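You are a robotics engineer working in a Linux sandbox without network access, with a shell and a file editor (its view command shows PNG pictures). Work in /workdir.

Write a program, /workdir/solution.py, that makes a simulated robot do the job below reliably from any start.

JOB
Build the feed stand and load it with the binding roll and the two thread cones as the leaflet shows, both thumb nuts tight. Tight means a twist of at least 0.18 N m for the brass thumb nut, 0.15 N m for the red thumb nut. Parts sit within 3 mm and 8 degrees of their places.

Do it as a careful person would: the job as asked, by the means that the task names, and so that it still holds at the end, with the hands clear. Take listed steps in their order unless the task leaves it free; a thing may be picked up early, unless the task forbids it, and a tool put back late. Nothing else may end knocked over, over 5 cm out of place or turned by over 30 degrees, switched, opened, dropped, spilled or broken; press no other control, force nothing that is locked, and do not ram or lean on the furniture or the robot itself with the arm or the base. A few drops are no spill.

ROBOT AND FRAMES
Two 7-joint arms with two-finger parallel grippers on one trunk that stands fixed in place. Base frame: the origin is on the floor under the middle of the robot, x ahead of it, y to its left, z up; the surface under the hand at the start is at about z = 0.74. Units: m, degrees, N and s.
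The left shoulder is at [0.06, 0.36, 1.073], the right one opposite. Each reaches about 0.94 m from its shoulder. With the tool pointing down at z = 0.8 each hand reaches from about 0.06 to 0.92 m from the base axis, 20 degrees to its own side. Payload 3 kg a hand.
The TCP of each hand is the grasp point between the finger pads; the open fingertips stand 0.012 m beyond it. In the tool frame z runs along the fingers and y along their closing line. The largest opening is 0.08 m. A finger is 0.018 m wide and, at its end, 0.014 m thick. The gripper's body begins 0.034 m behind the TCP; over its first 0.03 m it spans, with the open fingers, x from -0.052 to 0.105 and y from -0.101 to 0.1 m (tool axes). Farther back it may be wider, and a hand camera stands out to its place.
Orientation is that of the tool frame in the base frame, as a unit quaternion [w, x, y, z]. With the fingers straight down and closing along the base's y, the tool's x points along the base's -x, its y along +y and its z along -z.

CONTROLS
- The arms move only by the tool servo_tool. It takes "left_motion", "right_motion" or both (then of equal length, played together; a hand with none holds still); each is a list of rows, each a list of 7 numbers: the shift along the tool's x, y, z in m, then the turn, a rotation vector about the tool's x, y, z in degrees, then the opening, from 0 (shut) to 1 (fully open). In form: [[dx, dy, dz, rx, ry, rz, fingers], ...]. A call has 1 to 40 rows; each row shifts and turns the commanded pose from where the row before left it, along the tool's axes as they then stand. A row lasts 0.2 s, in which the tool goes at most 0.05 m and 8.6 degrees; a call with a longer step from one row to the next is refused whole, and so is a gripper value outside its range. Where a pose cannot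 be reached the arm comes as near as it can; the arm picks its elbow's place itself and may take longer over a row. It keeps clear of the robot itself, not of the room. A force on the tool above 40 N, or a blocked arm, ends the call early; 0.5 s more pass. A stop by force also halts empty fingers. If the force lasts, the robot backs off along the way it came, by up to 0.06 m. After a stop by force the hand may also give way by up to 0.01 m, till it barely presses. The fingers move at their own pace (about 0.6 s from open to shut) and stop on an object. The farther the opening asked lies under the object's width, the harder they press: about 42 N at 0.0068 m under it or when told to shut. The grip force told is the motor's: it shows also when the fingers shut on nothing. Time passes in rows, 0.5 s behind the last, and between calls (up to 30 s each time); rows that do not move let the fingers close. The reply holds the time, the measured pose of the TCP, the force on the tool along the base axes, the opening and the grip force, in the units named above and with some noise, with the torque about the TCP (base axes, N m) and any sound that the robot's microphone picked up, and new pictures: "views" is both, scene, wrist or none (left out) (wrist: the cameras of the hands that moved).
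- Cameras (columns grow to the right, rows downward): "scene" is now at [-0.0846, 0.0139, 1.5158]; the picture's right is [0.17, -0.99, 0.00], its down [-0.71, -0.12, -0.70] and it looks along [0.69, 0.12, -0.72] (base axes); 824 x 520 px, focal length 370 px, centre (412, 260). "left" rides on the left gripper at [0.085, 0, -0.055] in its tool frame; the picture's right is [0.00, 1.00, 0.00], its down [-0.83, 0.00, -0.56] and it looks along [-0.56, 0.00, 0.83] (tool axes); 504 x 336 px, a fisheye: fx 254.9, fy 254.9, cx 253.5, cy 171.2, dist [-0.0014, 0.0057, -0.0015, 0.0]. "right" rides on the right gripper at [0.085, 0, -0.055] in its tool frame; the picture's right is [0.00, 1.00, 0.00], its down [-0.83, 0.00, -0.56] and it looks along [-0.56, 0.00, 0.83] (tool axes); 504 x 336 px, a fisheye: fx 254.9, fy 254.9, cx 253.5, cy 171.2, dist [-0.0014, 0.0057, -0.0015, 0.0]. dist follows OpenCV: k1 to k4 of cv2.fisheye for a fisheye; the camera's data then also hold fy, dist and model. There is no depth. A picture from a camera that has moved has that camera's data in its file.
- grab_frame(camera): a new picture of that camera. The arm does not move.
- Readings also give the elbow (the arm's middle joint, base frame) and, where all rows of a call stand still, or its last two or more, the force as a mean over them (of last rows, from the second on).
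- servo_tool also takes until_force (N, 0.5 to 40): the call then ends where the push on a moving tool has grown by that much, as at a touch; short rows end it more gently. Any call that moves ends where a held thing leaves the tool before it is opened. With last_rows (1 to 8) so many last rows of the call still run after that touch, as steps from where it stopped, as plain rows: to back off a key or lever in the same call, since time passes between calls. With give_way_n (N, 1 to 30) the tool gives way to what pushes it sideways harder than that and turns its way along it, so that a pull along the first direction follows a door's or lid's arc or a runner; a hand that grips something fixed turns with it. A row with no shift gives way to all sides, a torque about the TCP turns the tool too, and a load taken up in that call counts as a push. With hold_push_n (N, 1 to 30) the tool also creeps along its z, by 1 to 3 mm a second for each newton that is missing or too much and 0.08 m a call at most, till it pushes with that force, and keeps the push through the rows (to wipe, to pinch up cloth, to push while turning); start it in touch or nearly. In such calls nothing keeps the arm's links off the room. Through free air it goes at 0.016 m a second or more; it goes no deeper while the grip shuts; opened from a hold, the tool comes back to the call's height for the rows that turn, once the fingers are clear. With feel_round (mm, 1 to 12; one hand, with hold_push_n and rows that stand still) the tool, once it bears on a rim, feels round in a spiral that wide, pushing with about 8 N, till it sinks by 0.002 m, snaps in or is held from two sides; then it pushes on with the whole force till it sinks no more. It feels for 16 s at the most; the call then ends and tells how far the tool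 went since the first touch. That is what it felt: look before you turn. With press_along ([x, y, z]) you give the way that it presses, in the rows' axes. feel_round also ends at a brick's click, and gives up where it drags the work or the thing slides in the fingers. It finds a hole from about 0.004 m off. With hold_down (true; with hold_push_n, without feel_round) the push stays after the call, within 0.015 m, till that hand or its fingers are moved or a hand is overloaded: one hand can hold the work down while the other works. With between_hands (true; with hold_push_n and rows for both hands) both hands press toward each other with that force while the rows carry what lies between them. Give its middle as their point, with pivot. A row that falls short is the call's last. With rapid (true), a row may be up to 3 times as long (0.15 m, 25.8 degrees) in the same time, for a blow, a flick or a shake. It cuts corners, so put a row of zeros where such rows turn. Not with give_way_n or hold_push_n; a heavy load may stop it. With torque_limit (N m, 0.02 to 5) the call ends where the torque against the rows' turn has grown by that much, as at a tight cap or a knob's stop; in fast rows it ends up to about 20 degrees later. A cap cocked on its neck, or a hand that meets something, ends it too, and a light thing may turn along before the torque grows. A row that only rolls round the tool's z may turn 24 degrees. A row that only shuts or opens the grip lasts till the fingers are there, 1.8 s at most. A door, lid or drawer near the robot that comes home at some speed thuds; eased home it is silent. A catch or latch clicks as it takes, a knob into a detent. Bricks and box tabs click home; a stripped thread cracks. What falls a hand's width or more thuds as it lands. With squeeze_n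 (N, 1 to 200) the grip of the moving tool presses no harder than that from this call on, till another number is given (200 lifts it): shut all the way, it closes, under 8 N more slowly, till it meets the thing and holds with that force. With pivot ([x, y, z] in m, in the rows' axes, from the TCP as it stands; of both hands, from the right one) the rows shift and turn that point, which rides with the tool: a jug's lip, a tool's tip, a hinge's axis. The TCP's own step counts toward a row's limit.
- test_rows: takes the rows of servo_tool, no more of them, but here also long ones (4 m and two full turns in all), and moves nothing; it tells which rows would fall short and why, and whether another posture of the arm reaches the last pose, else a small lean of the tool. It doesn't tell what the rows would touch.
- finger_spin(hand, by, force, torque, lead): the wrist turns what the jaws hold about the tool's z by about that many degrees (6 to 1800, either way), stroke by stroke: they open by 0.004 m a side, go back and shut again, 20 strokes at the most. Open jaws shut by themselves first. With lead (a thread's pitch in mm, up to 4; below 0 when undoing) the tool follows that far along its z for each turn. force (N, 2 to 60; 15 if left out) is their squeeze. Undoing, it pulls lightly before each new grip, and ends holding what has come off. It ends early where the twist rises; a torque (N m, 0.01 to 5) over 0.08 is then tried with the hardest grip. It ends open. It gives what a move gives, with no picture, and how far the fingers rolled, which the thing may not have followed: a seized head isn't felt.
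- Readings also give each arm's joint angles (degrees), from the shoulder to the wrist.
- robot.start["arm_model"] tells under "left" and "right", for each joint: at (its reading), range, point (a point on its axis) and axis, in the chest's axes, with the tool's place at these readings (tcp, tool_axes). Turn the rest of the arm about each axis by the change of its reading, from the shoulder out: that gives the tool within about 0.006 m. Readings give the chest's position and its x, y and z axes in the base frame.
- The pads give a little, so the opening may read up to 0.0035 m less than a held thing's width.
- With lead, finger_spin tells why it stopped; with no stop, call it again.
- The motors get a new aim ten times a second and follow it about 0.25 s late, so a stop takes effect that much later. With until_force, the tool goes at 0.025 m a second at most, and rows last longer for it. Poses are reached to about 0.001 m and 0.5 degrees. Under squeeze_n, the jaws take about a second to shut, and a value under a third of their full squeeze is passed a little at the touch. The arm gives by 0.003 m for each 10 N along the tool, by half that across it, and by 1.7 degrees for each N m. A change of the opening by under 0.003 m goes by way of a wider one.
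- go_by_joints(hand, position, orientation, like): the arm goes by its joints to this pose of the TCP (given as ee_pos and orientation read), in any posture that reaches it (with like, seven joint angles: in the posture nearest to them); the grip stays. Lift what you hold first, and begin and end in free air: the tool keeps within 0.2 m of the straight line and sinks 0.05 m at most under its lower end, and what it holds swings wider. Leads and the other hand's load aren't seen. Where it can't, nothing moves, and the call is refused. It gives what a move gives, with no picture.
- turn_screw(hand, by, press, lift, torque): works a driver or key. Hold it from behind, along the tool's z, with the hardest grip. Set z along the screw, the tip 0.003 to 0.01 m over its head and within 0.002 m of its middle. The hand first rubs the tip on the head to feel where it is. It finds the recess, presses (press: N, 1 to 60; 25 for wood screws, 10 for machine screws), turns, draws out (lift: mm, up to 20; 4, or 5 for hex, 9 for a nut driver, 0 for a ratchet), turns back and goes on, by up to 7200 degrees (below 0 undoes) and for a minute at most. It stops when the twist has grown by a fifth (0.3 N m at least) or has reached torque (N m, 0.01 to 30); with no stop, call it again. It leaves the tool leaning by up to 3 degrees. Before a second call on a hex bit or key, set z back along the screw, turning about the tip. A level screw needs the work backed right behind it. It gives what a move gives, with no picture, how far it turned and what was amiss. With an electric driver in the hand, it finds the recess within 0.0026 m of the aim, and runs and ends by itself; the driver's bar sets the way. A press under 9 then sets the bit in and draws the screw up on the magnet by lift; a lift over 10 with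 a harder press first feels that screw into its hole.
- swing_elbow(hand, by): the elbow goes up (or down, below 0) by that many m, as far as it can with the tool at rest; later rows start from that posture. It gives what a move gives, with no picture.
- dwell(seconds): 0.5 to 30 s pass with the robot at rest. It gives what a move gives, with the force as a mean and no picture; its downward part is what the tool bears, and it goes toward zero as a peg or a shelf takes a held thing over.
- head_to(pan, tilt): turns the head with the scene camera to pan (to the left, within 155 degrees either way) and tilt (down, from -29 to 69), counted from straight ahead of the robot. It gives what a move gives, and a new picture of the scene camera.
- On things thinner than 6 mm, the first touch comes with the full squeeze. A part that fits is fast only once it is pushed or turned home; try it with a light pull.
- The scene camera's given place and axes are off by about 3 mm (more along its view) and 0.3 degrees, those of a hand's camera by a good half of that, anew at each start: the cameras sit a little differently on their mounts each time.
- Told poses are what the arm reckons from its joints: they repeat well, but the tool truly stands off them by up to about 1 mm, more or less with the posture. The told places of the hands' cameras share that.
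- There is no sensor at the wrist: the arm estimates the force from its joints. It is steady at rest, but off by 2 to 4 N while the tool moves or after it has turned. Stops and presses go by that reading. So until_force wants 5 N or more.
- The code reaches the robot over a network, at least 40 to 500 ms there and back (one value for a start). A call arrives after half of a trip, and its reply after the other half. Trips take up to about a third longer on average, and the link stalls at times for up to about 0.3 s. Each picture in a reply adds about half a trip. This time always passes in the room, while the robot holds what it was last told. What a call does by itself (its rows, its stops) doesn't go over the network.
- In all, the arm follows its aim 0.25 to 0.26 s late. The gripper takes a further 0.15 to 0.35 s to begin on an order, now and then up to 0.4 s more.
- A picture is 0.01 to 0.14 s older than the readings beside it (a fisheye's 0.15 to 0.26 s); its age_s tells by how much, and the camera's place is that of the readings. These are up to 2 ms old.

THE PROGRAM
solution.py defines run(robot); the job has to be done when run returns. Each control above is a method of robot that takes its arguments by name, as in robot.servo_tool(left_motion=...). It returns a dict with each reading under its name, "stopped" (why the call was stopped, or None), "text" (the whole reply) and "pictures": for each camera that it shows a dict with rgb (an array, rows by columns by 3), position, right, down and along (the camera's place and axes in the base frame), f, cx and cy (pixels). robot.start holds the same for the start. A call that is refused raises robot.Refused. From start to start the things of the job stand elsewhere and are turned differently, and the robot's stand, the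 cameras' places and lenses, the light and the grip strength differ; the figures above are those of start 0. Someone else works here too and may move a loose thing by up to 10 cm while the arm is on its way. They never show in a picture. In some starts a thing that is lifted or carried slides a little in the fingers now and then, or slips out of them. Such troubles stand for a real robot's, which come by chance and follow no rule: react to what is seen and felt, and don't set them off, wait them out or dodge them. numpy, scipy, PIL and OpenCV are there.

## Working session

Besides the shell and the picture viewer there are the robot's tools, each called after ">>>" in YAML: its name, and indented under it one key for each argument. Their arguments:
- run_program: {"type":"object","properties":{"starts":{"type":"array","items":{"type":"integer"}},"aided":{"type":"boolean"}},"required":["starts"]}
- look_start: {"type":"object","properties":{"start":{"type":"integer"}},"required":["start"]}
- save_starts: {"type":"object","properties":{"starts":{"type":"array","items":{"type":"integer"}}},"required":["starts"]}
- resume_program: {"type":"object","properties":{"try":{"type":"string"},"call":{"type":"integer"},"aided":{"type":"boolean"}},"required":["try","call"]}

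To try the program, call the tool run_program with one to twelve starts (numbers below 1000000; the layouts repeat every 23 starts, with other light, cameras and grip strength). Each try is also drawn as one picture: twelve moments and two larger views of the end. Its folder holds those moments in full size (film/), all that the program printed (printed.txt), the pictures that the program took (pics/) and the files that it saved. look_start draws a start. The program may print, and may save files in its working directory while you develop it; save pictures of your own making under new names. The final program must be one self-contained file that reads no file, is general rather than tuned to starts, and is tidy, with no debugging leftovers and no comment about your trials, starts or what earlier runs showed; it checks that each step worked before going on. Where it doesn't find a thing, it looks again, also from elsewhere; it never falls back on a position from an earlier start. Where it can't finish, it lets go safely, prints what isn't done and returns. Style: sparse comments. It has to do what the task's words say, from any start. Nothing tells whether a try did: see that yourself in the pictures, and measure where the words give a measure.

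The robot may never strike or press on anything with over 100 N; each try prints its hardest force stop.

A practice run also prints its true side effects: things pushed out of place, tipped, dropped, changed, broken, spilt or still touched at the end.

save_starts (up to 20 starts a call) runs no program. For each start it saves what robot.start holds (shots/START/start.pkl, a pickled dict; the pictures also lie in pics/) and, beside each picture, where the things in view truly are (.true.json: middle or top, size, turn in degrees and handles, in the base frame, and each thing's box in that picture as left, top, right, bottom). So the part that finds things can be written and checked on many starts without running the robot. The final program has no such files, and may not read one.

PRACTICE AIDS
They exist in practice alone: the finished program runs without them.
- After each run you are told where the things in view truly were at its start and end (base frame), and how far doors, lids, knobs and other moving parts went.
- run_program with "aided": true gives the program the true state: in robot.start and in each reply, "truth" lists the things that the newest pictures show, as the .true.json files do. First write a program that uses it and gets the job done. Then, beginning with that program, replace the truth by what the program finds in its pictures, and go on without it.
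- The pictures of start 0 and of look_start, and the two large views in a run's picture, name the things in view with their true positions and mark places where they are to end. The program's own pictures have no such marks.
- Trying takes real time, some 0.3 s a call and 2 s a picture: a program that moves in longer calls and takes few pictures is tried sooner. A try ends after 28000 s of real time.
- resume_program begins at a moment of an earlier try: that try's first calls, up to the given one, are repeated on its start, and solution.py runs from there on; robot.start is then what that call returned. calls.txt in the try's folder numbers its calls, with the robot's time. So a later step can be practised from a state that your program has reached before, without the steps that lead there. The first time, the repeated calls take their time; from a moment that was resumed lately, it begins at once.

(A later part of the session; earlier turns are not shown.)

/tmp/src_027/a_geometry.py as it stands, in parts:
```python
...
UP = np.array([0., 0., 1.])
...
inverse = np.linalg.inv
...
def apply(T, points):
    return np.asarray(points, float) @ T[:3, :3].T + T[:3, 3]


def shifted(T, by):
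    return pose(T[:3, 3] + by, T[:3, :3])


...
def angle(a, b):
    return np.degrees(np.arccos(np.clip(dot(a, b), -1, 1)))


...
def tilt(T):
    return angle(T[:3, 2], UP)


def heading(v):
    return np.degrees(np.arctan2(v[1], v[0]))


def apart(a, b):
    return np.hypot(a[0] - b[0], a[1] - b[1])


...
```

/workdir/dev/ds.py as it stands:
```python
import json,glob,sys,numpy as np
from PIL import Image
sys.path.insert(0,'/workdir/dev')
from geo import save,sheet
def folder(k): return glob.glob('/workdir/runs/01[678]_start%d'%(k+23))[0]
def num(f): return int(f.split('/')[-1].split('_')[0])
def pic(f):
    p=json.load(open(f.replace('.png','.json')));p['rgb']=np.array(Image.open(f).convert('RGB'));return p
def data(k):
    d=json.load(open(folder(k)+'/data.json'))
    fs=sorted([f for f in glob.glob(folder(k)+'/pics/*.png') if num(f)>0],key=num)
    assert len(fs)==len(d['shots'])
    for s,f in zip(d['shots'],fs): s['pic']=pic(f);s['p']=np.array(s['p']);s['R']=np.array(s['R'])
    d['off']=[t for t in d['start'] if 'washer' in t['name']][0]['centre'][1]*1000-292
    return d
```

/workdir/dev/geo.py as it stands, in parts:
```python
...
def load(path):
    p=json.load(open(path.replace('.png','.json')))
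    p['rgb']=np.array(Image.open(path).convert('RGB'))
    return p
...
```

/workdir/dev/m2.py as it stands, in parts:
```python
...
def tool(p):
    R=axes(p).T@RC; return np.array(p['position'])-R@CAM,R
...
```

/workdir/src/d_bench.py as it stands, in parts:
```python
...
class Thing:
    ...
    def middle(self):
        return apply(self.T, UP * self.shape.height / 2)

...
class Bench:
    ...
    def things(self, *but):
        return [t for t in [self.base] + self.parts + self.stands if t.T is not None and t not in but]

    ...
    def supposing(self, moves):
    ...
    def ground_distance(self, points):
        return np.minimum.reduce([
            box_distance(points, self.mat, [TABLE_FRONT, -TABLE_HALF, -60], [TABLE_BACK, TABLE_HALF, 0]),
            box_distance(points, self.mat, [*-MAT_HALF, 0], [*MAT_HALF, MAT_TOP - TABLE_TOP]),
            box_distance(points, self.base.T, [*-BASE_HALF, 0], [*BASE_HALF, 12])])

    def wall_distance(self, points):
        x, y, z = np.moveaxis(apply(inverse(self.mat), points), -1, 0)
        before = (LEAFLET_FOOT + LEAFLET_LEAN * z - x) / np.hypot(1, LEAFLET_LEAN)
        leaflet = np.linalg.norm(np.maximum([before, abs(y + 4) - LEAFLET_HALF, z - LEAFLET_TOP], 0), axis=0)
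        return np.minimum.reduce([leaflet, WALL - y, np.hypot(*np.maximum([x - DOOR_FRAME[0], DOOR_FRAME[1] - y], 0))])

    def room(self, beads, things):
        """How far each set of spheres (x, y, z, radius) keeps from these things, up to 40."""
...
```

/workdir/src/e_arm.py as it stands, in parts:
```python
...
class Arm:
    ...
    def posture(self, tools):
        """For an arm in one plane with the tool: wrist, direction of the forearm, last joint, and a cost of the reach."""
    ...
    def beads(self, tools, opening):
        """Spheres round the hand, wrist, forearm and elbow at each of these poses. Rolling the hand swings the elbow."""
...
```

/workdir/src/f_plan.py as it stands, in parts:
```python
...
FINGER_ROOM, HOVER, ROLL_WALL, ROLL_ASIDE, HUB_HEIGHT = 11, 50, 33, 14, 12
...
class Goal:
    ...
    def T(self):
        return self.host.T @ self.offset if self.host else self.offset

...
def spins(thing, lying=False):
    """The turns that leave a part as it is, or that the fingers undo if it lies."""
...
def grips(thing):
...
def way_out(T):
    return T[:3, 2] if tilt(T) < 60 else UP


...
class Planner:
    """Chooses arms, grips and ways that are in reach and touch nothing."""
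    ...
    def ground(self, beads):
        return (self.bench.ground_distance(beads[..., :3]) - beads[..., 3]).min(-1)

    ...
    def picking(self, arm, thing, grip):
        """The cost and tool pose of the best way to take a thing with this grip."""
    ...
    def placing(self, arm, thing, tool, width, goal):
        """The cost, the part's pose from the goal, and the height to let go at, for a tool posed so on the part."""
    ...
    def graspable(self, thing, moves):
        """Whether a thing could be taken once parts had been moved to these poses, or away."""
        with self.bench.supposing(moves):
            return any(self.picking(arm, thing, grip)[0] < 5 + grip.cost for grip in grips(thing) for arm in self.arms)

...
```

```bash
cd /workdir/dev; cat t10.py t10s.py | head -70; cat lib.py | head -90
```

```text
from lib import *
import time
out={}
for k in map(int,sys.argv[1:]):
    d,V=calibrated(k);b=Bench();b.base.T=d['base'];b.mat=pose([715.5,59.5+d['off'],740])
    views=V['left'][:5]+V['right'][:5]
    for t in b.parts:
        t0=time.time();f=b.find(t,views)
        out.setdefault(t.name,[]).append((k,f,true_err(d,t.name,t.T) if f else (999,0),tilt(t.T) if f else 0,t.standing,time.time()-t0))
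    pickle.dump((b.base.T,b.mat,[(t.T,t.standing) for t in b.parts]),open('/workdir/dev/found%d.pkl'%k,'wb'))
pickle.dump(out,open('/tmp/det%s.pkl'%sys.argv[1],'wb'))
import pickle,glob,numpy as np
O={}
for f in glob.glob('/tmp/det*.pkl'):
    for n,l in pickle.load(open(f,'rb')).items(): O.setdefault(n,[]).extend(l)
for n,L in O.items():
    bad=['%d:%.2f e%d t%d/%d'%(k,f,e[0],t,e[1]) for k,f,e,t,st,_ in L if e[0]>4.5 or abs(t-e[1])>5]
    b=[x[1] for x in L]
    print('%-13s %.2f..%.2f med %.2f st %d %.1fs'%(n,min(b),max(b),np.median(b),sum(x[4] for x in L),np.mean([x[5] for x in L])),bad)
import sys,glob,os
sys.path.insert(0,'/workdir/dev')
from ds import *
from geo import axes
for _f in sorted(glob.glob('/workdir/src/[a-z]_*.py')): exec(compile(open(_f).read(),_f,'exec'))
NONE=np.zeros((0,5))
def tool_of(p):
    A=axes(p).T;N=np.array([[0,1,0],[-.8262,0,-.5634],[-.5634,0,.8262]]).T
    return pose(1000*np.array(p['position'])-A@CAMERA_FROM_TOOL,A@N.T)
def views_of(d):
    out={}
    for side in ('left','right'):
        mount=np.eye(4);col=None;out[side]=[]
        for s in d['shots']:
            if s['side']!=side: continue
            v=View(s['pic'],tool_of(s['pic']),80,mount,col);col=v.mat_colour;v.rgb=s['pic']['rgb'];v.tag=s['tag'];out[side].append(v)
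    return out
def overlay(v,items,others=NONE,size=320,box=None,pad=8):
    R=[v.features(sh,T,others)[0] for sh,T in items];R=np.vstack(R)
    if not len(R): return np.zeros((size,size,3),np.uint8)
    uv=v.project(R[:,:3]);b=uv if box is None else v.project(box)
    c=(b.min(0)+b.max(0))/2;h=(b.max(0)-b.min(0)).max()/2+pad;k=size/2/h
    M=np.array([[-k,0,size/2+k*c[0]],[0,-k,size/2+k*c[1]]])
    im=cv2.warpAffine((255*(v.rgb/255.)**0.7).astype(np.uint8),M,(size,size),flags=cv2.INTER_CUBIC)
    for q,r in zip(uv@M[:,:2].T+M[:,2],R): cv2.circle(im,tuple(int(a) for a in np.round(q)),1,(255,0,255) if r[6:9].any() else (0,255,255),-1)
    return im
PAL=np.array([(255,0,0),(255,140,0),(255,255,0),(0,200,0),(0,80,255),(150,100,50),(0,0,0),(255,255,255),(255,0,255),(120,160,150)],float)
def classes(v):
    m=v.colours.reshape(11,*v.clear.shape)[:10].copy();m[8]*=0.6;m[9]*=0.5
    im=np.where((m.max(0)>0.3)[...,None],PAL[m.argmax(0)],70)*(0.4+0.6*v.clear[...,None])
    return im.astype(np.uint8)[::-1,::-1]
import pickle
def calibrated(k):
    d=data(k);V=views_of(d);C=pickle.load(open('/workdir/dev/calib.pkl','rb'))
    for side in V: V[side][0].mount[:]=C[k,side][0]
    d['base']=C[k,'left'][1];d['bases']={s:C[k,s][1] for s in V}
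    return d,V
def rv(T): return Rotation.from_matrix(T[:3,:3]).as_rotvec(degrees=True)
TRUE={'washer':'washer','white flange':'white','roll':'binding','yellow flange':'yellow','spring':'spring','roller':'roller','pin':'spool pin','plate':'plate','pad':'foam','holder':'holder','black cone':'black thread','red cone':'red thread'}
def true_err(d,name,T):
    mid=apply(T,UP*SHAPES[name].height/2)
    if name=='mast': return np.linalg.norm(mid-[845,-338+d['off'],842]),0
    if name=='guide': return np.linalg.norm(mid-[863.5,181+d['off'],772]),0
    if name not in TRUE: return -1,0
    return min((np.linalg.norm(mid-1000*np.array(t['centre'])),t['tilt']) for t in d['start'] if TRUE[name] in t['name'])
def log(*a,**k): pass
def bench_of(k):
    b=Bench();b.base.T,b.mat,P=pickle.load(open('/workdir/dev/found%d.pkl'%k,'rb'))
    for t,(T,st) in zip(b.parts,P): t.T,t.standing=T,st
    return b
class Fake:
    start={s+k:v for s,y in (('left',.38),('right',-.38)) for k,v in (('_opening',.08),('_orientation',[0,0,1,0]),('_ee_pos',[.43,y,1.1]),('_ft_force',[0,0,0]),('_joint angles',[0]*7),('_moment',[0]*3))}
def run_dir(n): return glob.glob('/workdir/runs/%03d_*'%n)[0] if isinstance(n,int) else '/workdir/runs/'+n.replace('_','_start').replace('startstart','start')
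class Run:
    def __init__(s,n):
        s.dir=run_dir(n);s.rec=pickle.load(open(s.dir+'/rec.pkl','rb'));s.fits=s.rec['fits']
        fs=sorted([f for f in glob.glob(s.dir+'/pics/*.png') if num(f)>0 and 'scene' not in f],key=num)
        s.files={};s.cache={};k=0
        for i in sorted(s.rec['views']):
            r=s.rec['views'][i]
            while k<len(fs) and (r['side'] not in fs[k] or np.linalg.norm(1000*np.array(json.load(open(fs[k][:-3]+'json'))['position'])-apply(r['tool'],[85,0,-55]))>4): k+=1
            if k<len(fs): s.files[i]=fs[k];k+=1
    def view(s,i):
        if i not in s.cache:
            r=s.rec['views'][i];p=pic(s.files[i]);v=View(p,r['tool'],r['width'],r['mount'],r['mat_colour']);v.rgb=p['rgb'];v.id=i;v.truth=r['truth'];v.side=r['side'];s.cache[i]=v
        return s.cache[i]
def look_of(f): return SHAPES[f['name']]+SHAPES[STANDS[f['name']]] if f['standing'] else SHAPES[f['name']]
def raw(v,P,size=320,pad=8):
    uv=v.project(P);c=(uv.min(0)+uv.max(0))/2;h=(uv.max(0)-uv.min(0)).max()/2+pad;k=size/2/h
    M=np.array([[-k,0,size/2+k*c[0]],[0,-k,size/2+k*c[1]]])
    return cv2.warpAffine((255*(v.rgb/255.)**0.7).astype(np.uint8),M,(size,size),flags=cv2.INTER_CUBIC)
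def job_of(n,call=None):
    S=Run(n).rec['states'];S=S[call if call is not None else max(S)];job=Job(Fake);b=job.bench
    b.base.T,b.mat,b.stands=S['base'],S['mat'],[Thing(*s) for s in S['stands']]
    for t,(T,st,se,k,last) in sorted(zip(b.parts,S['parts']),key=lambda x:-1 if x[1][3] is None else x[1][3]):
        t.T,t.standing,t.last=T,st,last;t.goal=None if k is None else job.goal(STEPS[k]);t.seated=se
    return job
def part(job,name,k=0): return [p for p in job.bench.parts if p.name==name][k]
```

```bash
cd /workdir/dev; export OMP_NUM_THREADS=1; diff /tmp/src_027/e_arm.py ../src/e_arm.py; cat > t78.py <<'E'
from lib import *
k,name=int(sys.argv[1]),sys.argv[2]
b,goal=pickle.load(open('/tmp/stuck%d.pkl'%k,'rb'))
arms=[Arm(Fake,s) for s in ('left','right')];P=Planner(b,arms)
for t in b.parts:
    if t.name==name and not t.seated:
        print(t.name,t.T[:3,3].round(),t.middle.round(),'tilt',tilt(t.T).round(),t.T[:3,2].round(2),'mat',b.mat[:3,3])
        print([(o.name,o.middle.round().tolist()) for o in b.things(t) if apart(o.middle,t.middle)<160])
        res=[]
        for g in grips(t):
            for arm in arms:
                tools=t.T@spins(t,t.lying)@g.tool;op=g.width+FINGER_ROOM
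                c=arm.posture(tools)[3]
                for i in np.flatnonzero(c<np.inf):
                    ps=np.array([shifted(tools[i],bk*way_out(t.T)) for bk in (0,12,28,50,80)])
                    if np.isinf(arm.posture(ps)[3]).any(): continue
                    be=arm.beads(ps,op)
                    wall=(b.wall_distance(be[...,:3])-be[...,3]);gr=(b.ground_distance(be[...,:3])-be[...,3])
                    th=b.room(be,b.things(t)).min();own=b.room(be,[t]).min()
                    m=min(wall.min()-2.5,gr.min()-1.5,th-2.5,own-1.2)
                    j=np.unravel_index(wall.argmin(),wall.shape)[1]
                    res.append((m,arm.side,round(angle(g.tool[:3,2],-UP)),round(angle(tools[i][:3,2],-UP)),round(heading(tools[i][:3,0])),'wall %.1f'%wall.min(),apply(inverse(ps[0]),be[0,j,:3]).round().tolist(),'ground %.1f things %.1f own %.1f'%(gr.min(),th,own)))
        res.sort(key=lambda r:-r[0])
        for r in res[:6]: print('  %.1f'%r[0],*r[1:])
E
python t78.py 17 'brass nut' | head -20; python t78.py 18 holder | head -30
```

```text
10c10,11
<     lines = [np.linspace(a + radius, b - radius, round((b - a - 2 * radius) / (1.4 * radius)) + 1) for a, b in zip(low, high)]
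---
>     lines = [np.linspace(a + radius, b - radius, int(np.ceil((b - a - 2 * radius) / (1.4 * radius))) + 1)
>              for a, b in zip(low, high)]
14c15
< HAND = np.vstack([packed((-22, -101, -54), (22, 101, -34), 10), packed((-28, -101, -106), (28, 101, -44), 22),
---
> HAND = np.vstack([packed((-22, -101, -54), (22, 101, -34), 10), packed((-31, -101, -106), (31, 101, -44), 22),
140c141,142
<         if not self.follow(poses + poses[-1:] * 2 * look, 'wrist' if look else 'none'):
---
>         through = self.follow(poses + poses[-1:] * 2 * look, 'wrist' if look else 'none')
>         if not through or np.linalg.norm(self.tool[:3, 3] - ends[-1][:3, 3]) > 8:
142,144c144
<             raise Trouble(f'the {self.side} arm was stopped: {self.reply["stopped"]}')
<         if np.linalg.norm(self.tool[:3, 3] - ends[-1][:3, 3]) > 8:
<             raise Trouble(f'the {self.side} arm fell short')
---
>             raise Trouble(f'the {self.side} arm ' + ('fell short' if through else 'was stopped'))
brass nut [685. 511. 747.] [685. 514. 754.] tilt 25.0 [0.07 0.41 0.91] mat [715.5  59.5 740. ]
[]
  4.3 left 39 15 -93 wall 13.6 [-42.0, 7.0, -54.0] ground 6.8 things 40.0 own 5.5
  4.3 left 45 21 -94 wall 21.3 [-42.0, 7.0, -54.0] ground 6.9 things 40.0 own 5.5
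  4.2 left 45 22 -86 wall 20.7 [-42.0, -7.0, -54.0] ground 7.4 things 40.0 own 5.4
  4.2 left 39 17 -85 wall 13.1 [-42.0, -7.0, -54.0] ground 7.7 things 40.0 own 5.4
  4.2 left 39 20 -77 wall 11.8 [-42.0, -7.0, -54.0] ground 6.3 things 40.0 own 5.4
  4.2 left 45 25 -79 wall 19.1 [-42.0, -7.0, -54.0] ground 5.7 things 40.0 own 5.4
holder [ 909. -353.  740.] [ 920. -354.  757.] tilt 35.0 [ 0.56 -0.08  0.82] mat [715.5  59.5 740. ]
[('mast', [845.0, -339.0, 843.0]), ('black cone', [828.0, -421.0, 785.0]), ('peg', [835.0, -257.0, 761.0])]
  -44.4 right 77 43 174 wall 100.2 [-12.0, 91.0, -44.0] ground -14.5 things -41.9 own 3.5
  -44.4 right 77 43 -6 wall 100.2 [12.0, -91.0, -44.0] ground 11.4 things -41.9 own 3.5
  -51.0 right 90 57 -8 wall 78.2 [-9.0, -79.0, -84.0] ground -31.1 things -48.5 own 4.6
  -51.0 right 90 57 172 wall 78.2 [9.0, 79.0, -84.0] ground -31.1 things -48.5 own 4.6
```

```bash
cd /workdir/dev; export OMP_NUM_THREADS=1; rm -f /tmp/det*.pkl; (timeout 570 python t10.py 0 1 2 3 4 5 6 7 8 9 10 11 > /tmp/t10a.txt 2>&1 &) ; time timeout 570 python t10.py 12 13 14 15 16 17 18 19 20 21 22 > /tmp/t10b.txt 2>&1; sleep 25; cat /tmp/t10a.txt /tmp/t10b.txt | head; python t10s.py | cut -c1-300 | head -30
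```

```text
yellow flange 0.83..0.89 med 0.87 st 0 0.4s []
white flange  0.81..0.89 med 0.87 st 0 0.4s []
roll          0.90..0.96 med 0.93 st 0 0.3s []
red cone      0.79..1.02 med 0.97 st 0 1.8s []
pad           0.91..1.02 med 0.97 st 46 0.3s []
washer        1.07..1.12 med 1.11 st 23 0.3s []
plate         0.69..0.74 med 0.72 st 46 0.6s []
mast          0.75..0.87 med 0.82 st 23 0.5s []
black cone    0.82..0.96 med 0.93 st 0 0.8s []
roller        0.81..0.88 med 0.85 st 23 0.3s []
guide         0.85..0.95 med 0.90 st 23 0.6s ['10:0.86 e4 t0/0']
holder        0.69..1.00 med 0.80 st 0 1.0s ['15:0.78 e5 t95/96', '18:0.69 e5 t95/96']
brass nut     0.82..0.98 med 0.92 st 0 0.5s ['17:0.82 e-1 t18/0', '19:0.82 e-1 t40/0', '22:0.93 e-1 t5/0', '2:0.95 e-1 t44/0', '3:0.90 e-1 t40/0']
red nut       0.73..1.01 med 0.91 st 0 0.5s ['15:0.91 e-1 t41/0', '19:0.87 e-1 t10/0', '22:0.91 e-1 t7/0', '0:0.90 e-1 t6/0', '5:0.88 e-1 t38/0', '6:0.97 e-1 t37/0', '11:0.90 e-1 t9/0']
pin           0.82..0.91 med 0.88 st 46 0.3s []
spring        0.56..0.81 med 0.66 st 23 0.5s []
real	2m19.107s
user	2m16.956s
sys	0m0.557s
```

```bash
cd /workdir/dev; export OMP_NUM_THREADS=1; (timeout 560 python t19.py 0 1 2 3 4 5 6 7 8 9 10 11 > /tmp/t19a.txt 2>&1 &) ; timeout 560 python t19.py 12 13 14 15 16 17 18 19 20 21 22 > /tmp/t19b.txt 2>&1; sleep 5; cat /tmp/t19a.txt /tmp/t19b.txt | cut -c1-420 | head -40
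```

```text
0 12s brass nut:l>mat[816, 370] c4.9 p17 h0 | holder:r c6.3 p45 h0 | mast:r>mat[576, 60] c0.9 p0 h0 | red nut:r>mat[676, -170] c4.6 p9 h0
1 7s 
2 7s brass nut:r c3.0 p0 h0 | red nut:r>mat[676, -220] c6.3 p25 h0
3 9s brass nut:l>mat[596, 420] c6.9 p52 h0 | holder:r c3.6 p25 h0 | red nut:r>mat[676, -120] c3.5 p0 h0
4 7s holder:r c7.1 p39 h0
5 6s 
6 9s red nut:r>mat[676, -290] c6.7 p45 h0
7 9s brass nut:l>mat[746, 360] c4.9 p17 h0 | black cone:r>mat[666, -180] c2.3 p25 h0 | holder:r c4.5 p32 h0
8 11s white flange:l c4.1 p25 h14 | brass nut:l>mat[816, 370] c5.0 p17 h0 | holder:r c2.8 p17 h0
9 9s red nut:r>mat[676, -170] c5.0 p17 h0
10 7s mast:r>mat[576, 10] c0.8 p0 h0 | red cone:r c2.9 p32 h0
11 10s brass nut:l>mat[816, 370] c3.7 p9 h0
12 8s mast:r>mat[576, 60] c0.9 p0 h0 | holder:r c3.5 p32 h0
13 8s holder:r c5.1 p52 h0 | red nut:r>mat[676, -170] c6.8 p25 h0
14 8s brass nut:l>mat[816, 370] c4.4 p9 h0
15 14s mast:r>mat[576, 60] c0.9 p0 h0 | holder:r>mat[635, -328] c18.4 p77 h0 | holder:r c9.8 p52 h1
16 11s black cone:r c3.1 p32 h0 | red nut:r>mat[676, -120] c3.5 p0 h0
17 9s brass nut:l>mat[806, 370] c5.2 p25 h0 | mast:r>mat[576, 60] c0.8 p0 h0
18 9s **holder NONE**
19 13s brass nut:l>mat[676, 440] c6.4 p39 h0 | red nut:r>mat[676, -120] c5.3 p17 h0
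20 11s mast:r>mat[576, 10] c0.9 p0 h0 | holder:r c4.0 p32 h0
21 9s mast:r>mat[576, 60] c0.8 p0 h0 | holder:r c2.9 p25 h0
22 11s white flange:l c2.5 p9 h17 | brass nut:l>mat[816, 370] c4.1 p9 h0 | mast:r>mat[576, 60] c0.9 p0 h0 | holder:r c3.7 p32 h0
```

```bash
cd /workdir/dev; export OMP_NUM_THREADS=1; python t78.py 18 holder | head -12; cat > t79.py <<'E'
from lib import *
k,name=int(sys.argv[1]),sys.argv[2]
b,goal=pickle.load(open('/tmp/stuck%d.pkl'%k,'rb'))
arms=[Arm(Fake,s) for s in ('left','right')];P=Planner(b,arms)
for t in b.parts:
    if t.name==name and not t.seated:
        spots=list(P.spots(t,goal.T[:3,3]))
        print([(s.T[:2,3].round().tolist(),round(float(c),1)) for s,c in spots])
        for g in grips(t):
            for arm in arms:
                c,tool=P.picking(arm,t,g)
                if c<np.inf:
                    print(arm.side,round(angle(g.tool[:3,2],-UP)),g.tool[:3,3].round(),'pick %.1f'%c,[round(float(P.placing(arm,t,g.tool,g.width,s)[0]),1) for s,_ in spots])
E
python t79.py 17 'brass nut' | head -30
```

```text
holder [ 937. -347.  757.] [ 921. -359.  755.] tilt 96.0 [-0.81 -0.57 -0.1 ] mat [715.5  59.5 740. ]
[('mast', [845.0, -339.0, 843.0]), ('black cone', [828.0, -421.0, 785.0]), ('peg', [835.0, -257.0, 761.0])]
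  -16.5 right 90 40 -145 wall 88.1 [-9.0, 79.0, -84.0] ground -15.0 things -12.5 own -2.5
  -20.5 right 90 40 -145 wall 95.5 [-9.0, 79.0, -84.0] ground -19.0 things -17.4 own -2.5
  -20.9 right 53 47 -161 wall 179.0 [-12.0, 91.0, -44.0] ground -14.5 things -18.4 own 1.0
  -23.1 right 70 26 -145 wall 148.8 [-12.0, 91.0, -44.0] ground -2.3 things -20.6 own 4.6
  -23.3 right 90 40 -145 wall 101.0 [-9.0, 79.0, -84.0] ground -18.2 things -20.8 own -2.1
  -23.3 right 62 34 -145 wall 149.6 [-12.0, 91.0, -44.0] ground -6.6 things -20.8 own 4.6
[([796.0, 300.0], 0.0), ([736.0, 360.0], 0.0), ([596.0, 370.0], 0.0), ([666.0, 390.0], 0.0), ([806.0, 370.0], 0.0)]
left 33 [-4.  0. 14.] pick 2.9 [inf, inf, inf, inf, inf]
left 39 [-5.  0. 14.] pick 2.6 [inf, inf, inf, inf, inf]
left 33 [-5.  0. 18.] pick 3.6 [inf, inf, inf, inf, inf]
left 45 [-6.  0. 13.] pick 3.1 [inf, inf, inf, inf, inf]
left 39 [-6.  0. 18.] pick 2.9 [inf, inf, inf, inf, inf]
left 45 [-7.  0. 17.] pick 3.4 [inf, inf, inf, inf, inf]
left 70 [ 9.  0. 14.] pick 4.9 [inf, inf, inf, inf, inf]
```

```bash
cd /workdir; ls runs | tr '\n' ' ' | cut -c1-2500; echo; for r in runs/02*_start18 runs/02*_start41 runs/02*_start15 runs/02*_start38; do [ -f $r/log.txt ] && { echo $r; grep -E "holder|TROUBLE" $r/log.txt | grep -E "PLAN|found|inspect|TROUBLE" | cut -c1-170 | head -14; }; done
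```

```text
003_start3 004_start6 005_start6 006_start6 007_start6 008_start1 008_start16 008_start5 008_start6 009_start1 009_start6 010_start6 011_start6 012_start6 013_start6 014_start6 015_start6 016_start23 017_start24 017_start25 017_start26 017_start27 017_start28 017_start29 017_start30 017_start31 017_start32 017_start33 017_start34 018_start35 018_start36 018_start37 018_start38 018_start39 018_start40 018_start41 018_start42 018_start43 018_start44 018_start45 019_start4 020_start5 021_start5 021_start6 022_start1 022_start16 022_start5 022_start6 023_start0 023_start1 023_start12 023_start16 023_start2 023_start3 023_start5 023_start6 024_start0 024_start12 024_start13 024_start15 024_start18 024_start2 024_start21 024_start3 024_start4 024_start7 025_start4 026_start4 027_start47 027_start51 027_start52 027_start54 027_start55 027_start56 027_start57 027_start60 027_start62 027_start63 027_start65 027_start66 

runs/024_start18
  27    88 found holder 0.75 [853.7, -86.7, 751.5] t0 False
  27    88 found holder 0.69 [935.9, -343.7, 757.7] t95 False
  49   155 TROUBLE the washer slipped out of the fingers
 324   815 PLAN holder holder right cost 1.9 pitch 17 from [854.0, -87.0, 751.0] 
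 325   820   inspect holder [-0.5, 0.1, 0.1] [0.0, -0.0, 0.0] score 0.74 share 0.18 TRUE-est [0.8, -0.4, 0.2] tilt 0
 326   823   inspect holder [-0.0, -0.1, 0.5] [0.1, 0.0, 0.0] score 0.75 share 0.13 TRUE-est [0.8, -0.2, -0.3] tilt 0
 339   851 PLAN holder black cone right cost 0.2 pitch 0 from [826.0, -419.0, 741.0] to [675.0, -199.0, 752.0]
 352   885 PLAN holder mast right cost 0.9 pitch 0 from [845.0, -338.0, 752.0] to [574.0, 60.0, 752.0]
 364   915 PLAN holder holder right cost 13.4 pitch 77 from [936.0, -344.0, 758.0] to [595.0, -360.0, 769.0]
 366   923   inspect holder [-2.4, 1.0, -0.5] [0.1, -0.8, 1.7] score 0.32 share 0.01 TRUE-est [6.9, -1.2, 0.1] tilt 96
 369   934 PLAN holder holder left cost 0.0 pitch 0 from [676.0, -60.0, 856.0] 
 371   943   inspect holder [1.0, -4.4, 0.3] [0.2, -0.2, 0.0] score 0.06 share -0.10 TRUE-est [-0.5, 102.9, -63.6] tilt 0
 376   960 found holder 0.72 [933.6, -343.1, 757.4] t95 False
 376   960 PLAN holder holder right cost 15.0 pitch 77 from [934.0, -343.0, 757.0] to [595.0, -360.0, 769.0]
runs/024_start15
  27    81 found holder 0.76 [584.7, -23.3, 752.0] t0 False
  27    81 found holder 0.76 [933.0, -394.1, 758.8] t95 False
 306   684 TROUBLE the fingers met something at the pad
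 310   699 TROUBLE the right arm was stopped: stopped in row 18 (right hand): the force on the tool passed its limit at 40 N (the readings are from after the stop); the c
 327   732 PLAN holder holder left cost 0.0 pitch 0 from [585.0, -23.0, 752.0] 
 329   739   inspect holder [0.0, 0.2, 0.1] [-0.0, 0.0, 0.0] score 0.63 share 0.14 TRUE-est [0.2, 0.1, -0.4] tilt 0
 330   742   inspect holder [-0.0, 0.1, 0.0] [0.1, 0.0, 0.0] score 0.72 share 0.13 TRUE-est [0.2, -0.0, -0.4] tilt 0
 343   764 PLAN holder mast right cost 0.9 pitch 0 from [845.0, -339.0, 753.0] to [575.0, 60.0, 752.0]
 357   796 PLAN holder holder right cost 12.9 pitch 77 from [933.0, -394.0, 759.0] to [627.0, -300.0, 769.0]
 358   807   inspect holder [5.3, -4.1, -0.6] [0.2, -0.6, -2.1] score 0.66 share 0.02 TRUE-est [-0.2, 3.5, -1.0] tilt 96
 358   807 PLAN holder holder right cost 12.8 pitch 70 from [938.0, -398.0, 758.0] to [665.0, -303.0, 769.0]
 359   814   inspect holder [0.6, 4.6, 0.4] [-0.5, 0.3, 2.3] score 0.64 share 0.04 TRUE-est [-0.5, -0.4, -1.4] tilt 96
 360   817   inspect holder [-0.6, -2.3, -1.6] [1.3, 1.7, -2.9] score 0.50 share 0.02 TRUE-est [-0.3, 0.9, -0.5] tilt 96
 370   840   inspect holder [-1.4, -5.5, 1.3] [1.5, 0.8, 0.5] score 0.27 share -0.05 TRUE-est [2.6, -6.4, -0.9] tilt 96
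```

```bash
cd /workdir; tail -n 32 runs/024_start18/log.txt | cut -c1-190; echo; sed -n '/ 370 /,$p' runs/024_start15/log.txt | cut -c1-190 | head -40; cd dev; python - <<'E' | head -20
from lib import *
for k in (0,4,7,13,15,18):
    d=data(k)
    print(k,d['off'],[(t['centre'],t['tilt'],t.get('turn')) for t in d['start'] if 'holder' in t['name']])
E
```

```text
 504  1292     stroke 11 w 25.2 F [-2.0, 0.4, 8.4] M [0.09, -0.17, -0.2] z 957.2 9.7
 509  1303     stroke 11 w 25.1 F [-2.1, -0.1, 9.7] M [0.15, -0.12, -0.27] z 956.4 10.1
 512  1310   host base [-0.2, -0.1, -0.2] [-0.0, -0.0, 0.0] share 0.77 at [693.7, 60.4, 752.2] t0.1
 512  1310   host mast [0.2, 0.1, -0.0] [-0.1, 0.1, -0.3] share 0.65 at [739.8, -10.5, 765.3] t0.5
 512  1310   onpost red nut [-0.1, -0.1, 2.3] t0.3 score 0.81 share 0.66 
 515  1318     stroke 11 w 25.1 F [-1.8, -0.9, 6.0] M [0.24, -0.27, -0.26] z 955.7 9.4
 520  1332     stroke 11 w 25.1 F [-0.9, -1.1, 7.0] M [0.17, -0.01, -0.23] z 954.8 9.6
 523  1338   host base [0.0, -0.1, -0.1] [-0.0, -0.0, -0.0] share 0.82 at [693.7, 60.3, 752.0] t0.1
 523  1338   host mast [-0.0, 0.2, -0.0] [-0.1, -0.0, 0.0] share 0.74 at [739.8, -10.6, 765.2] t0.5
 523  1338   onpost red nut [0.0, -0.2, 1.2] t0.3 score 0.77 share 0.62 
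 526  1347     stroke 11 w 25.0 F [-2.0, 0.5, 5.6] M [0.18, 0.0, -0.13] z 954.6 10.1
 531  1361     stroke 11 w 25.5 F [-3.4, -2.5, 5.9] M [0.18, -0.24, -0.22] z 954.4 10.9
 534  1367   host base [-0.2, 0.3, 0.0] [-0.0, -0.0, 0.0] share 0.81 at [693.6, 60.6, 752.1] t0.1
 534  1367   host mast [-0.3, -0.9, 0.0] [0.3, -0.1, -0.3] share 0.60 at [739.7, -10.3, 765.2] t0.4
 534  1367   onpost red nut [-0.0, 0.3, 0.0] t0.3 score 0.82 share 0.63 
 537  1376     stroke 11 w 25.6 F [-1.2, -1.7, 5.8] M [0.18, -0.18, -0.24] z 953.2 11.5
 542  1390     stroke 11 w 25.6 F [-0.3, -0.9, 5.3] M [0.03, 0.01, -0.18] z 953.4 12.6
 545  1397   host base [0.2, 0.1, -0.1] [-0.0, -0.0, -0.0] share 0.75 at [693.8, 60.6, 751.9] t0.2
 545  1397   host mast [-0.7, -0.2, 0.0] [0.1, -0.2, -0.2] share 0.72 at [740.0, -10.3, 765.1] t0.2
 545  1397   onpost red nut [-0.0, 0.3, -0.6] t0.2 score 0.82 share 0.56 
 548  1405     stroke 11 w 25.6 F [-2.4, -1.0, 5.7] M [0.38, -0.18, -0.22] z 953.6 11.7
 553  1418     stroke 11 w 25.6 F [-2.0, -0.2, 6.0] M [0.25, -0.16, -0.24] z 953.9 11.6
 556  1425   host base [-0.1, 0.2, 0.0] [-0.0, -0.0, 0.0] share 0.74 at [693.8, 60.8, 752.0] t0.2
 556  1425   host mast [-0.4, -0.4, -0.0] [0.1, -0.1, -0.2] share 0.65 at [740.0, -10.1, 765.2] t0.3
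 556  1425   onpost red nut [-0.0, 0.4, -1.0] t0.2 score 0.86 share 0.60 
 563  1439     stroke 30 w 25.2 F [1.6, 1.5, 0.4] M [-0.04, 0.04, 0.06] z 953.7 26.1
 564  1441 twist [0.36, 0.34, 0.24, 0.33, 0.17] [ 0.01  0.19 -0.11]
 572  1455     stroke 30 w 25.2 F [2.4, 1.2, 0.4] M [-0.14, 0.29, 0.13] z 953.2 25.7
 573  1457 twist [0.25, 0.4, 0.15, 0.38, 0.26] [-0.05  0.17 -0.13]
 575  1460   host base [0.1, -0.1, -0.0] [-0.0, -0.0, -0.0] share 0.80 at [693.9, 60.7, 752.0] t0.2
 575  1460   host mast [-0.3, -0.1, -0.0] [0.0, -0.1, -0.2] share 0.67 at [740.1, -10.2, 765.2] t0.3
 575  1460   onpost red nut [0.0, 0.4, -1.3] t0.2 score 0.83 share 0.48 

 370   840   inspect holder [-1.4, -5.5, 1.3] [1.5, 0.8, 0.5] score 0.27 share -0.05 TRUE-est [2.6, -6.4, -0.9] tilt 96
 370   840 TROUBLE the holder does not sit in its place
 375   853   onpost holder [1.1, -0.6, 48.4] t1.4 score 0.33 share 0.20 TRUE-est [-2.2, 100.1, -48.0] tilt 0
 375   853 found holder 0.96 [686.9, -348.7, 769.3] t95 False
 375   853 PLAN holder holder right cost 17.2 pitch 123 from [687.0, -349.0, 769.0] to [645.0, -293.0, 769.0]
 376   873   inspect holder [0.9, 0.5, -0.1] [-0.6, -0.6, -0.8] score 1.04 share 0.32 TRUE-est [-1.1, -0.8, 0.1] tilt 96
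 377   876   inspect holder [-0.6, -0.5, 1.5] [-0.7, -0.4, -0.1] score 0.94 share 0.21 TRUE-est [-0.5, -0.4, -1.1] tilt 96
 380   881   grip w 31.9 (29.0) F [-1.3, -1.5, -0.2] 20.5
 382   889   hold firm [-0.1, 0.1, -0.1] [-0.0, -0.1, 0.0] slid [-1.0, 0.0, 0.9] [-0.0, -0.6, 0.0] [0.09, 0.06]  TRUE-est [0.1, -0.5, -0.8] tilt 96
 383   891 STOPPED stopped in row 2 (right hand): the force on the tool passed its limit at 40 N (the readings are from after the stop); the commanded pose is now the measured one [658.9, -3
 383   891 TROUBLE the right arm was stopped: stopped in row 2 (right hand): the force on the tool passed its limit at 40 N (the readings are from after the stop); the commanded pose is now 
 394   919   onpost holder [0.9, -0.7, 47.2] t1.4 score 0.42 share 0.17 TRUE-est [-2.0, 100.1, -46.9] tilt 0
 394   919 found holder 0.94 [650.5, -307.2, 768.7] t95 False
 394   919 PLAN holder holder right cost 4.8 pitch 45 from [650.0, -307.0, 769.0] 
 395   927   inspect holder [2.2, 1.5, -1.4] [-1.2, -0.7, -1.2] score 0.97 share 0.24 TRUE-est [-1.4, -0.9, 1.3] tilt 96
 396   930   inspect holder [-1.8, -1.4, 1.9] [1.1, 0.5, 1.8] score 0.87 share 0.13 TRUE-est [-0.1, 0.1, -0.2] tilt 96
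 399   936   grip w 30.4 (29.0) F [0.8, 1.3, 0.2] 20.8
 401   944   hold firm [-0.2, 0.1, -0.3] [-0.1, 0.2, 0.1] slid [1.6, 0.1, -1.3] [-0.1, 2.9, 0.1] [0.07, 0.08]  TRUE-est [0.3, 0.5, -1.0] tilt 1
 401   944   host base [-0.1, 1.3, 0.0] [0.0, -0.0, 0.1] share 0.79 at [694.4, 61.5, 751.9] t0.1
 401   944   host pin [-0.5, 0.5, 0.1] [-0.4, -0.4, 0.0] share 0.60 at [676.4, -59.5, 763.5] t0.9
 403   946   AIM holder true miss [1.16, 1.27] tool [-0.15, -1.71] believed [0.9, -0.14] tilt 1
 404   948   entry left 1.8 F [-1.4, -0.3, 1.9] z 868.1 
 406   952   down left 2.0 F [-0.2, -1.2, 4.6] z 818.8 
 409   957   onpost holder [0.3, 0.3, 0.7] t0.8 score 0.68 share 0.49 TRUE-est [-0.3, 0.5, -0.4] tilt 0
 409   957 PLAN black cone black cone right cost 0.6 pitch 0 from [568.0, -372.0, 754.0] 
 410   960   inspect black cone [-0.2, 1.6, -1.4] [-0.9, 0.5, -0.0] score 0.89 share 0.20 TRUE-est [-0.2, -0.8, -0.2] tilt 0
 411   964   inspect black cone [-0.3, -0.3, 0.8] [0.8, 0.1, -0.0] score 0.92 share 0.16 TRUE-est [0.0, 0.2, -1.0] tilt 0
 414   969   grip w 36.3 (37.0) F [-0.9, 0.6, -0.7] 22.6
 416   975   hold firm [-0.2, -0.1, -0.0] [0.1, -0.1, 0.0] slid [-0.3, -0.1, -0.0] [0.1, -0.1, 0.0] [0.16, 0.16]  TRUE-est [-0.4, -0.6, -1.1] tilt 1
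 416   975   host base [0.0, -1.2, -0.2] [-0.0, -0.0, 0.0] share 0.78 at [694.4, 60.3, 751.6] t0.1
 416   975   host pin [-0.0, -0.5, -0.0] [0.4, -0.0, 0.0] share 0.92 at [676.2, 37.8, 764.1] t0.4
 418   976   AIM black cone true miss [-1.49, -0.48] tool [1.55, -0.2] believed [-1.16, -0.3] tilt 1
 419   979   entry left 0.8 F [0.1, -0.5, -0.7] z 922.7 
 421   984   down left 2.0 F [-0.7, -0.3, 3.1] z 874.0 
 424   988   onpost black cone [0.9, 0.1, -0.1] t1.2 score 0.81 share 0.62 TRUE-est [0.1, 0.2, 0.0] tilt 0
 424   988 PLAN red cone red cone right cost 0.0 pitch 0 from [667.0, -191.0, 753.0] 
 425   991   inspect red cone [-3.0, 4.0, 0.0] [-0.0, -0.0, 0.0] score 0.04 share -0.07 TRUE-est [-96.9, -78.6, -23.7] tilt 97
 428  1004   onpost red cone [-0.5, -0.2, 0.3] t1.6 score 0.19 share 0.19 TRUE-est [-110.6, -204.5, -63.5] tilt 97
 428  1004 found red cone 0.93 [591.2, -228.6, 779.5] t96 False
 428  1004 PLAN red cone red cone right cost 17.7 pitch 100 from [591.0, -229.0, 779.0] to [595.0, -345.0, 779.0]
0 0.0 [([0.838, -0.41, 0.755], 96, None), ([0.819, -0.099, 0.772], 0, None)]
4 50.0 [([0.928, -0.145, 0.76], 0, None), ([0.563, -0.209, 0.772], 0, None)]
7 0.0 [([0.933, -0.265, 0.76], 0, None), ([0.776, -0.334, 0.772], 0, None)]
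13 0.0 [([0.904, -0.202, 0.765], 24, None), ([0.819, -0.418, 0.76], 0, None)]
15 0.0 [([0.585, -0.023, 0.772], 0, None), ([0.92, -0.386, 0.755], 96, None)]
18 0.0 [([0.854, -0.087, 0.772], 0, None), ([0.923, -0.354, 0.755], 96, None)]
```

>>> look_start:
  start: 18

```text
time_s: 0.0
left_ee_pos: [0.5347, 0.2548, 1.0088]
left_orientation: [0.0, 0.0, 1.0, 0.0]
left_ft_force: [0.0, 0.0, 0.0]
left_moment: [0.0, 0.0, 0.0]
left_opening: 0.08
left_grasp_force: 0.1
left_joint angles: [6.1, -6.0, 6.3, 135.4, 0.9, 50.6, 11.9]
left_elbow: [0.107, 0.3462, 1.3961]
right_ee_pos: [0.5143, -0.2289, 1.0349]
right_orientation: [-0.001, 0.001, 1.0, 0.001]
right_ft_force: [0.0, 0.0, 0.0]
right_moment: [0.0, 0.0, 0.0]
right_opening: 0.08
right_grasp_force: 0.0
right_joint angles: [9.5, -10.3, 6.4, 135.9, 1.5, 54.4, 15.1]
right_elbow: [0.082, -0.347, 1.399]
chest position: [0.0, -0.0001, 1.073]
chest axes: [[1.0, 0.0, 0.0], [0.0, 1.0, 0.0], [0.0, 0.0, 1.0]]
head pan, tilt: [4.2, 43.0]
pictures: runs/028_start18/pics/000_scene.png, runs/028_start18/pics/000_right.png, runs/028_start18/pics/000_left.png
```

View /workdir/runs/028_start18/pics/000_scene.png

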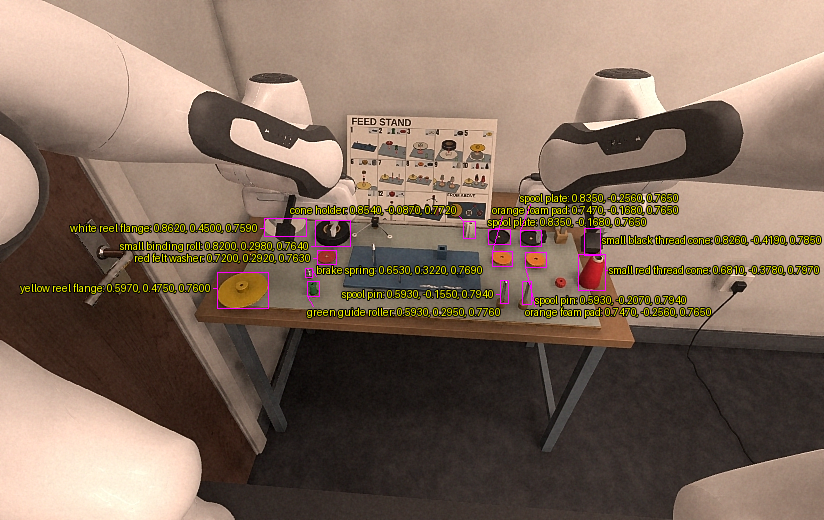

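```bash
cd /workdir/dev; export OMP_NUM_THREADS=1; sed -i 's/m=min(wall.min()-2.5,gr.min()-1.5,th-2.5,own-1.2)/m=min(wall.min()-2.5,gr.min()-1.5,(th-2.5) if len(sys.argv)<4 else 99,own-1.2)/; s/round(heading(tools\[i\]\[:3,0\])),/round(heading(tools[i][:3,0])),g.tool[:3,3].round().tolist(),"c%.1f"%c[i],/; s/res\[:6\]/res[:12]/' t78.py; python t78.py 18 holder x | head -16 | cut -c1-200; sed -n '/ 376 /,/ 430 /p' ../runs/024_start18/log.txt | cut -c1-175 | head -30
```

```text
holder [ 937. -347.  757.] [ 921. -359.  755.] tilt 96.0 [-0.81 -0.57 -0.1 ] mat [715.5  59.5 740. ]
[('mast', [845.0, -339.0, 843.0]), ('black cone', [828.0, -421.0, 785.0]), ('peg', [835.0, -257.0, 761.0])]
  1.8 right 70 26 -145 [4.0, 0.0, 30.0] c1.0 wall 142.0 [-12.0, 91.0, -44.0] ground 3.3 things -20.8 own 3.2
  0.9 right 70 28 -141 [8.0, 0.0, 23.0] c0.7 wall 128.2 [-12.0, 91.0, -44.0] ground 2.4 things -23.8 own 2.6
  -1.4 right 70 26 -145 [2.0, 0.0, 34.0] c1.0 wall 144.2 [-12.0, 91.0, -44.0] ground 0.1 things -21.5 own 4.6
  -2.5 right 62 34 -145 [7.0, 0.0, 24.0] c1.0 wall 142.7 [-12.0, 91.0, -44.0] ground -1.0 things -21.3 own 2.7
  -3.1 right 77 21 -143 [4.0, 0.0, 30.0] c0.9 wall 128.6 [-12.0, 91.0, -44.0] ground -1.6 things -26.3 own 2.1
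  -3.4 right 77 21 -143 [6.0, 0.0, 37.0] c0.7 wall 135.0 [-12.0, 91.0, -44.0] ground -1.9 things -24.9 own 4.0
  -3.5 right 70 28 -141 [4.0, 0.0, 30.0] c0.6 wall 133.4 [-12.0, 91.0, -44.0] ground -2.0 things -22.5 own 2.4
  -3.6 right 77 27 -140 [8.0, 0.0, 22.0] c0.7 wall 115.5 [-12.0, 91.0, -44.0] ground -2.1 things -51.1 own 0.9
  -3.8 right 70 26 -145 [6.0, 0.0, 38.0] c0.9 wall 148.8 [-12.0, 91.0, -44.0] ground -2.3 things -20.6 own 4.6
  -3.8 right 62 35 -139 [7.0, 0.0, 24.0] c0.5 wall 133.8 [-12.0, 91.0, -44.0] ground -2.3 things -22.5 own 2.7
  -4.0 right 70 28 -141 [2.0, 0.0, 34.0] c0.6 wall 135.8 [-12.0, 91.0, -44.0] ground -2.5 things -22.5 own 2.7
  -4.0 right 77 21 -143 [2.0, 0.0, 33.0] c0.8 wall 130.9 [-12.0, 91.0, -44.0] ground -2.5 things -25.4 own 2.6
 376   960   onpost holder [0.1, -0.0, 28.8] t0.1 score 0.13 share 0.07 TRUE-est [0.3, 98.3, -29.0] tilt 0
 376   960 found holder 0.72 [933.6, -343.1, 757.4] t95 False
 376   960 PLAN holder holder right cost 15.0 pitch 77 from [934.0, -343.0, 757.0] to [595.0, -360.0, 769.0]
 379   973   inspect holder [-30.8, -8.0, 0.2] [1.8, 0.7, 137.7] score 0.58 share -0.01 TRUE-est [0.3, -0.3, 0.0] tilt 96
 379   973 PLAN holder none
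 379   973 TROUBLE there is no way to take the holder
 384   989   onpost holder [-0.1, -0.1, 49.7] t0.4 score 0.34 share 0.21 TRUE-est [0.4, 98.4, -49.9] tilt 0
 384   989 found holder 0.99 [902.7, -350.7, 756.2] t95 False
 384   989 PLAN holder holder right cost 22.0 pitch 117 from [903.0, -351.0, 756.0] to [785.0, -192.0, 769.0]
 385  1009   inspect holder [-0.8, 0.5, -0.5] [0.1, 0.4, 0.2] score 0.97 share 0.26 TRUE-est [1.2, -1.3, 1.6] tilt 96
 386  1013   inspect holder [0.1, -0.7, 0.6] [-0.0, -0.2, -0.1] score 0.74 share 0.14 TRUE-est [1.1, -0.6, 0.9] tilt 96
 389  1019   grip w 32.0 (29.0) F [-0.1, -0.2, 1.4] 18.3
 391  1025   hold firm [-0.1, 0.0, -0.0] [-0.0, 0.0, 0.0] slid [-3.3, 0.1, -4.8] [-0.0, -27.5, 0.0] [-0.06, -0.0]  TRUE-est [-0.2, 1.9, 7.6] tilt 72
 393  1029   touch left 9.2 F [-3.5, -0.3, 4.4] z 771.3 stop
 396  1035   inspect holder [3.7, -10.3, -18.2] [-35.0, -96.0, 59.5] score 0.61 share 0.00 TRUE-est [0.6, -0.9, 0.7] tilt 0
 396  1035 PLAN holder holder right cost 0.0 pitch 0 from [788.0, -202.0, 751.0] 
 397  1041   inspect holder [0.4, -0.5, 0.3] [-0.1, 0.0, 0.0] score 0.61 share 0.11 TRUE-est [0.2, -0.5, 0.4] tilt 0
 398  1045   inspect holder [-0.3, 0.4, 0.6] [0.0, -0.0, 0.0] score 0.72 share 0.13 TRUE-est [0.5, -0.8, -0.2] tilt 0
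 401  1050   grip w 29.4 (29.0) F [-0.8, 0.3, 0.7] 17.7
 403  1055   hold firm [-0.2, 0.0, -0.0] [0.0, -0.1, 0.0] slid [-6.2, -1.0, 6.2] [0.5, -4.7, 0.1] [0.04, 0.05]  TRUE-est [-0.1, -0.7, 0.6] tilt 0
 403  1055   host base [0.3, -0.0, -0.1] [-0.0, 0.0, -0.1] share 0.74 at [694.7, 60.6, 751.7] t0.0
 403  1055   host pin [-0.7, 0.6, -0.0] [-0.4, -0.5, 0.0] share 0.83 at [676.6, -60.3, 763.8] t0.5
 405  1057   AIM holder true miss [-0.46, 0.73] tool [0.03, 0.86] believed [-0.87, 0.83] tilt 0
 406  1061   entry left 0.6 F [0.0, 0.9, 0.2] z 875.4 
 408  1066   down left 4.7 F [0.7, -1.4, 1.5] z 829.4 stop
 411  1071   onpost holder [0.1, 0.1, -1.2] t0.2 score 0.79 share 0.50 TRUE-est [0.6, -0.0, 1.2] tilt 0
 411  1071 PLAN black cone black cone right cost 0.0 pitch 0 from [674.0, -199.0, 752.0] 
 412  1074   inspect black cone [-0.3, 0.4, 0.6] [-0.5, 0.5, -0.3] score 0.90 share 0.20 TRUE-est [-0.0, -0.8, -0.2] tilt 0
 413  1077   inspect black cone [-0.1, -0.7, -0.0] [-0.1, -0.1, 0.0] score 0.91 share 0.14 TRUE-est [0.2, -0.2, -0.2] tilt 0
 416  1083   grip w 36.7 (37.0) F [0.3, 0.8, 0.9] 26.3
```

```bash
cd /workdir/dev; export OMP_NUM_THREADS=1; cat > t80.py <<'E'
from lib import *
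b,goal=pickle.load(open('/tmp/stuck18.pkl','rb'))
arms=[Arm(Fake,s) for s in ('left','right')];P=Planner(b,arms)
t=[t for t in b.parts if t.name=='holder' and not t.seated][0]
loose=[p for p in b.parts if not p.seated and p is not t]
away={p:None for p in loose if apart(p.middle,t.middle)<300}
print([p.name for p in away],P.graspable(t,away))
with b.supposing(away):
    print([(round(angle(g.tool[:3,2],-UP)),round(float(P.picking(arms[1],t,g)[0]),1),round(g.cost,1)) for g in grips(t) if P.picking(arms[1],t,g)[0]<np.inf])
    for g in grips(t):
        if round(angle(g.tool[:3,2],-UP))==70:
            tools=t.T@spins(t,True)@g.tool;c=arms[1].posture(tools)[3]
            for i in np.flatnonzero(c<np.inf):
                ps=np.array([shifted(tools[i],bk*UP) for bk in (0,12,28,50,80)]);be=arms[1].beads(ps,40)
                gr=P.ground(be).min()
                if gr>0: print(round(gr,1),[(o.name,round(b.room(be,[o]).min(),1)) for o in b.things(t) if b.room(be,[o]).min()<15],arms[1].posture(ps)[3].round(1))
E
python t80.py | head -20
```

```text
['red cone', 'mast', 'black cone', 'red nut'] False
[]
0.1 [('block', np.float64(-2.0))] [1.  0.9 0.8 0.7 0.6]
3.3 [('block', np.float64(-0.0))] [1.  1.  0.9 0.8 0.7]
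2.4 [('block', np.float64(-2.6))] [0.7 0.6 0.6 0.5 0.4]
```

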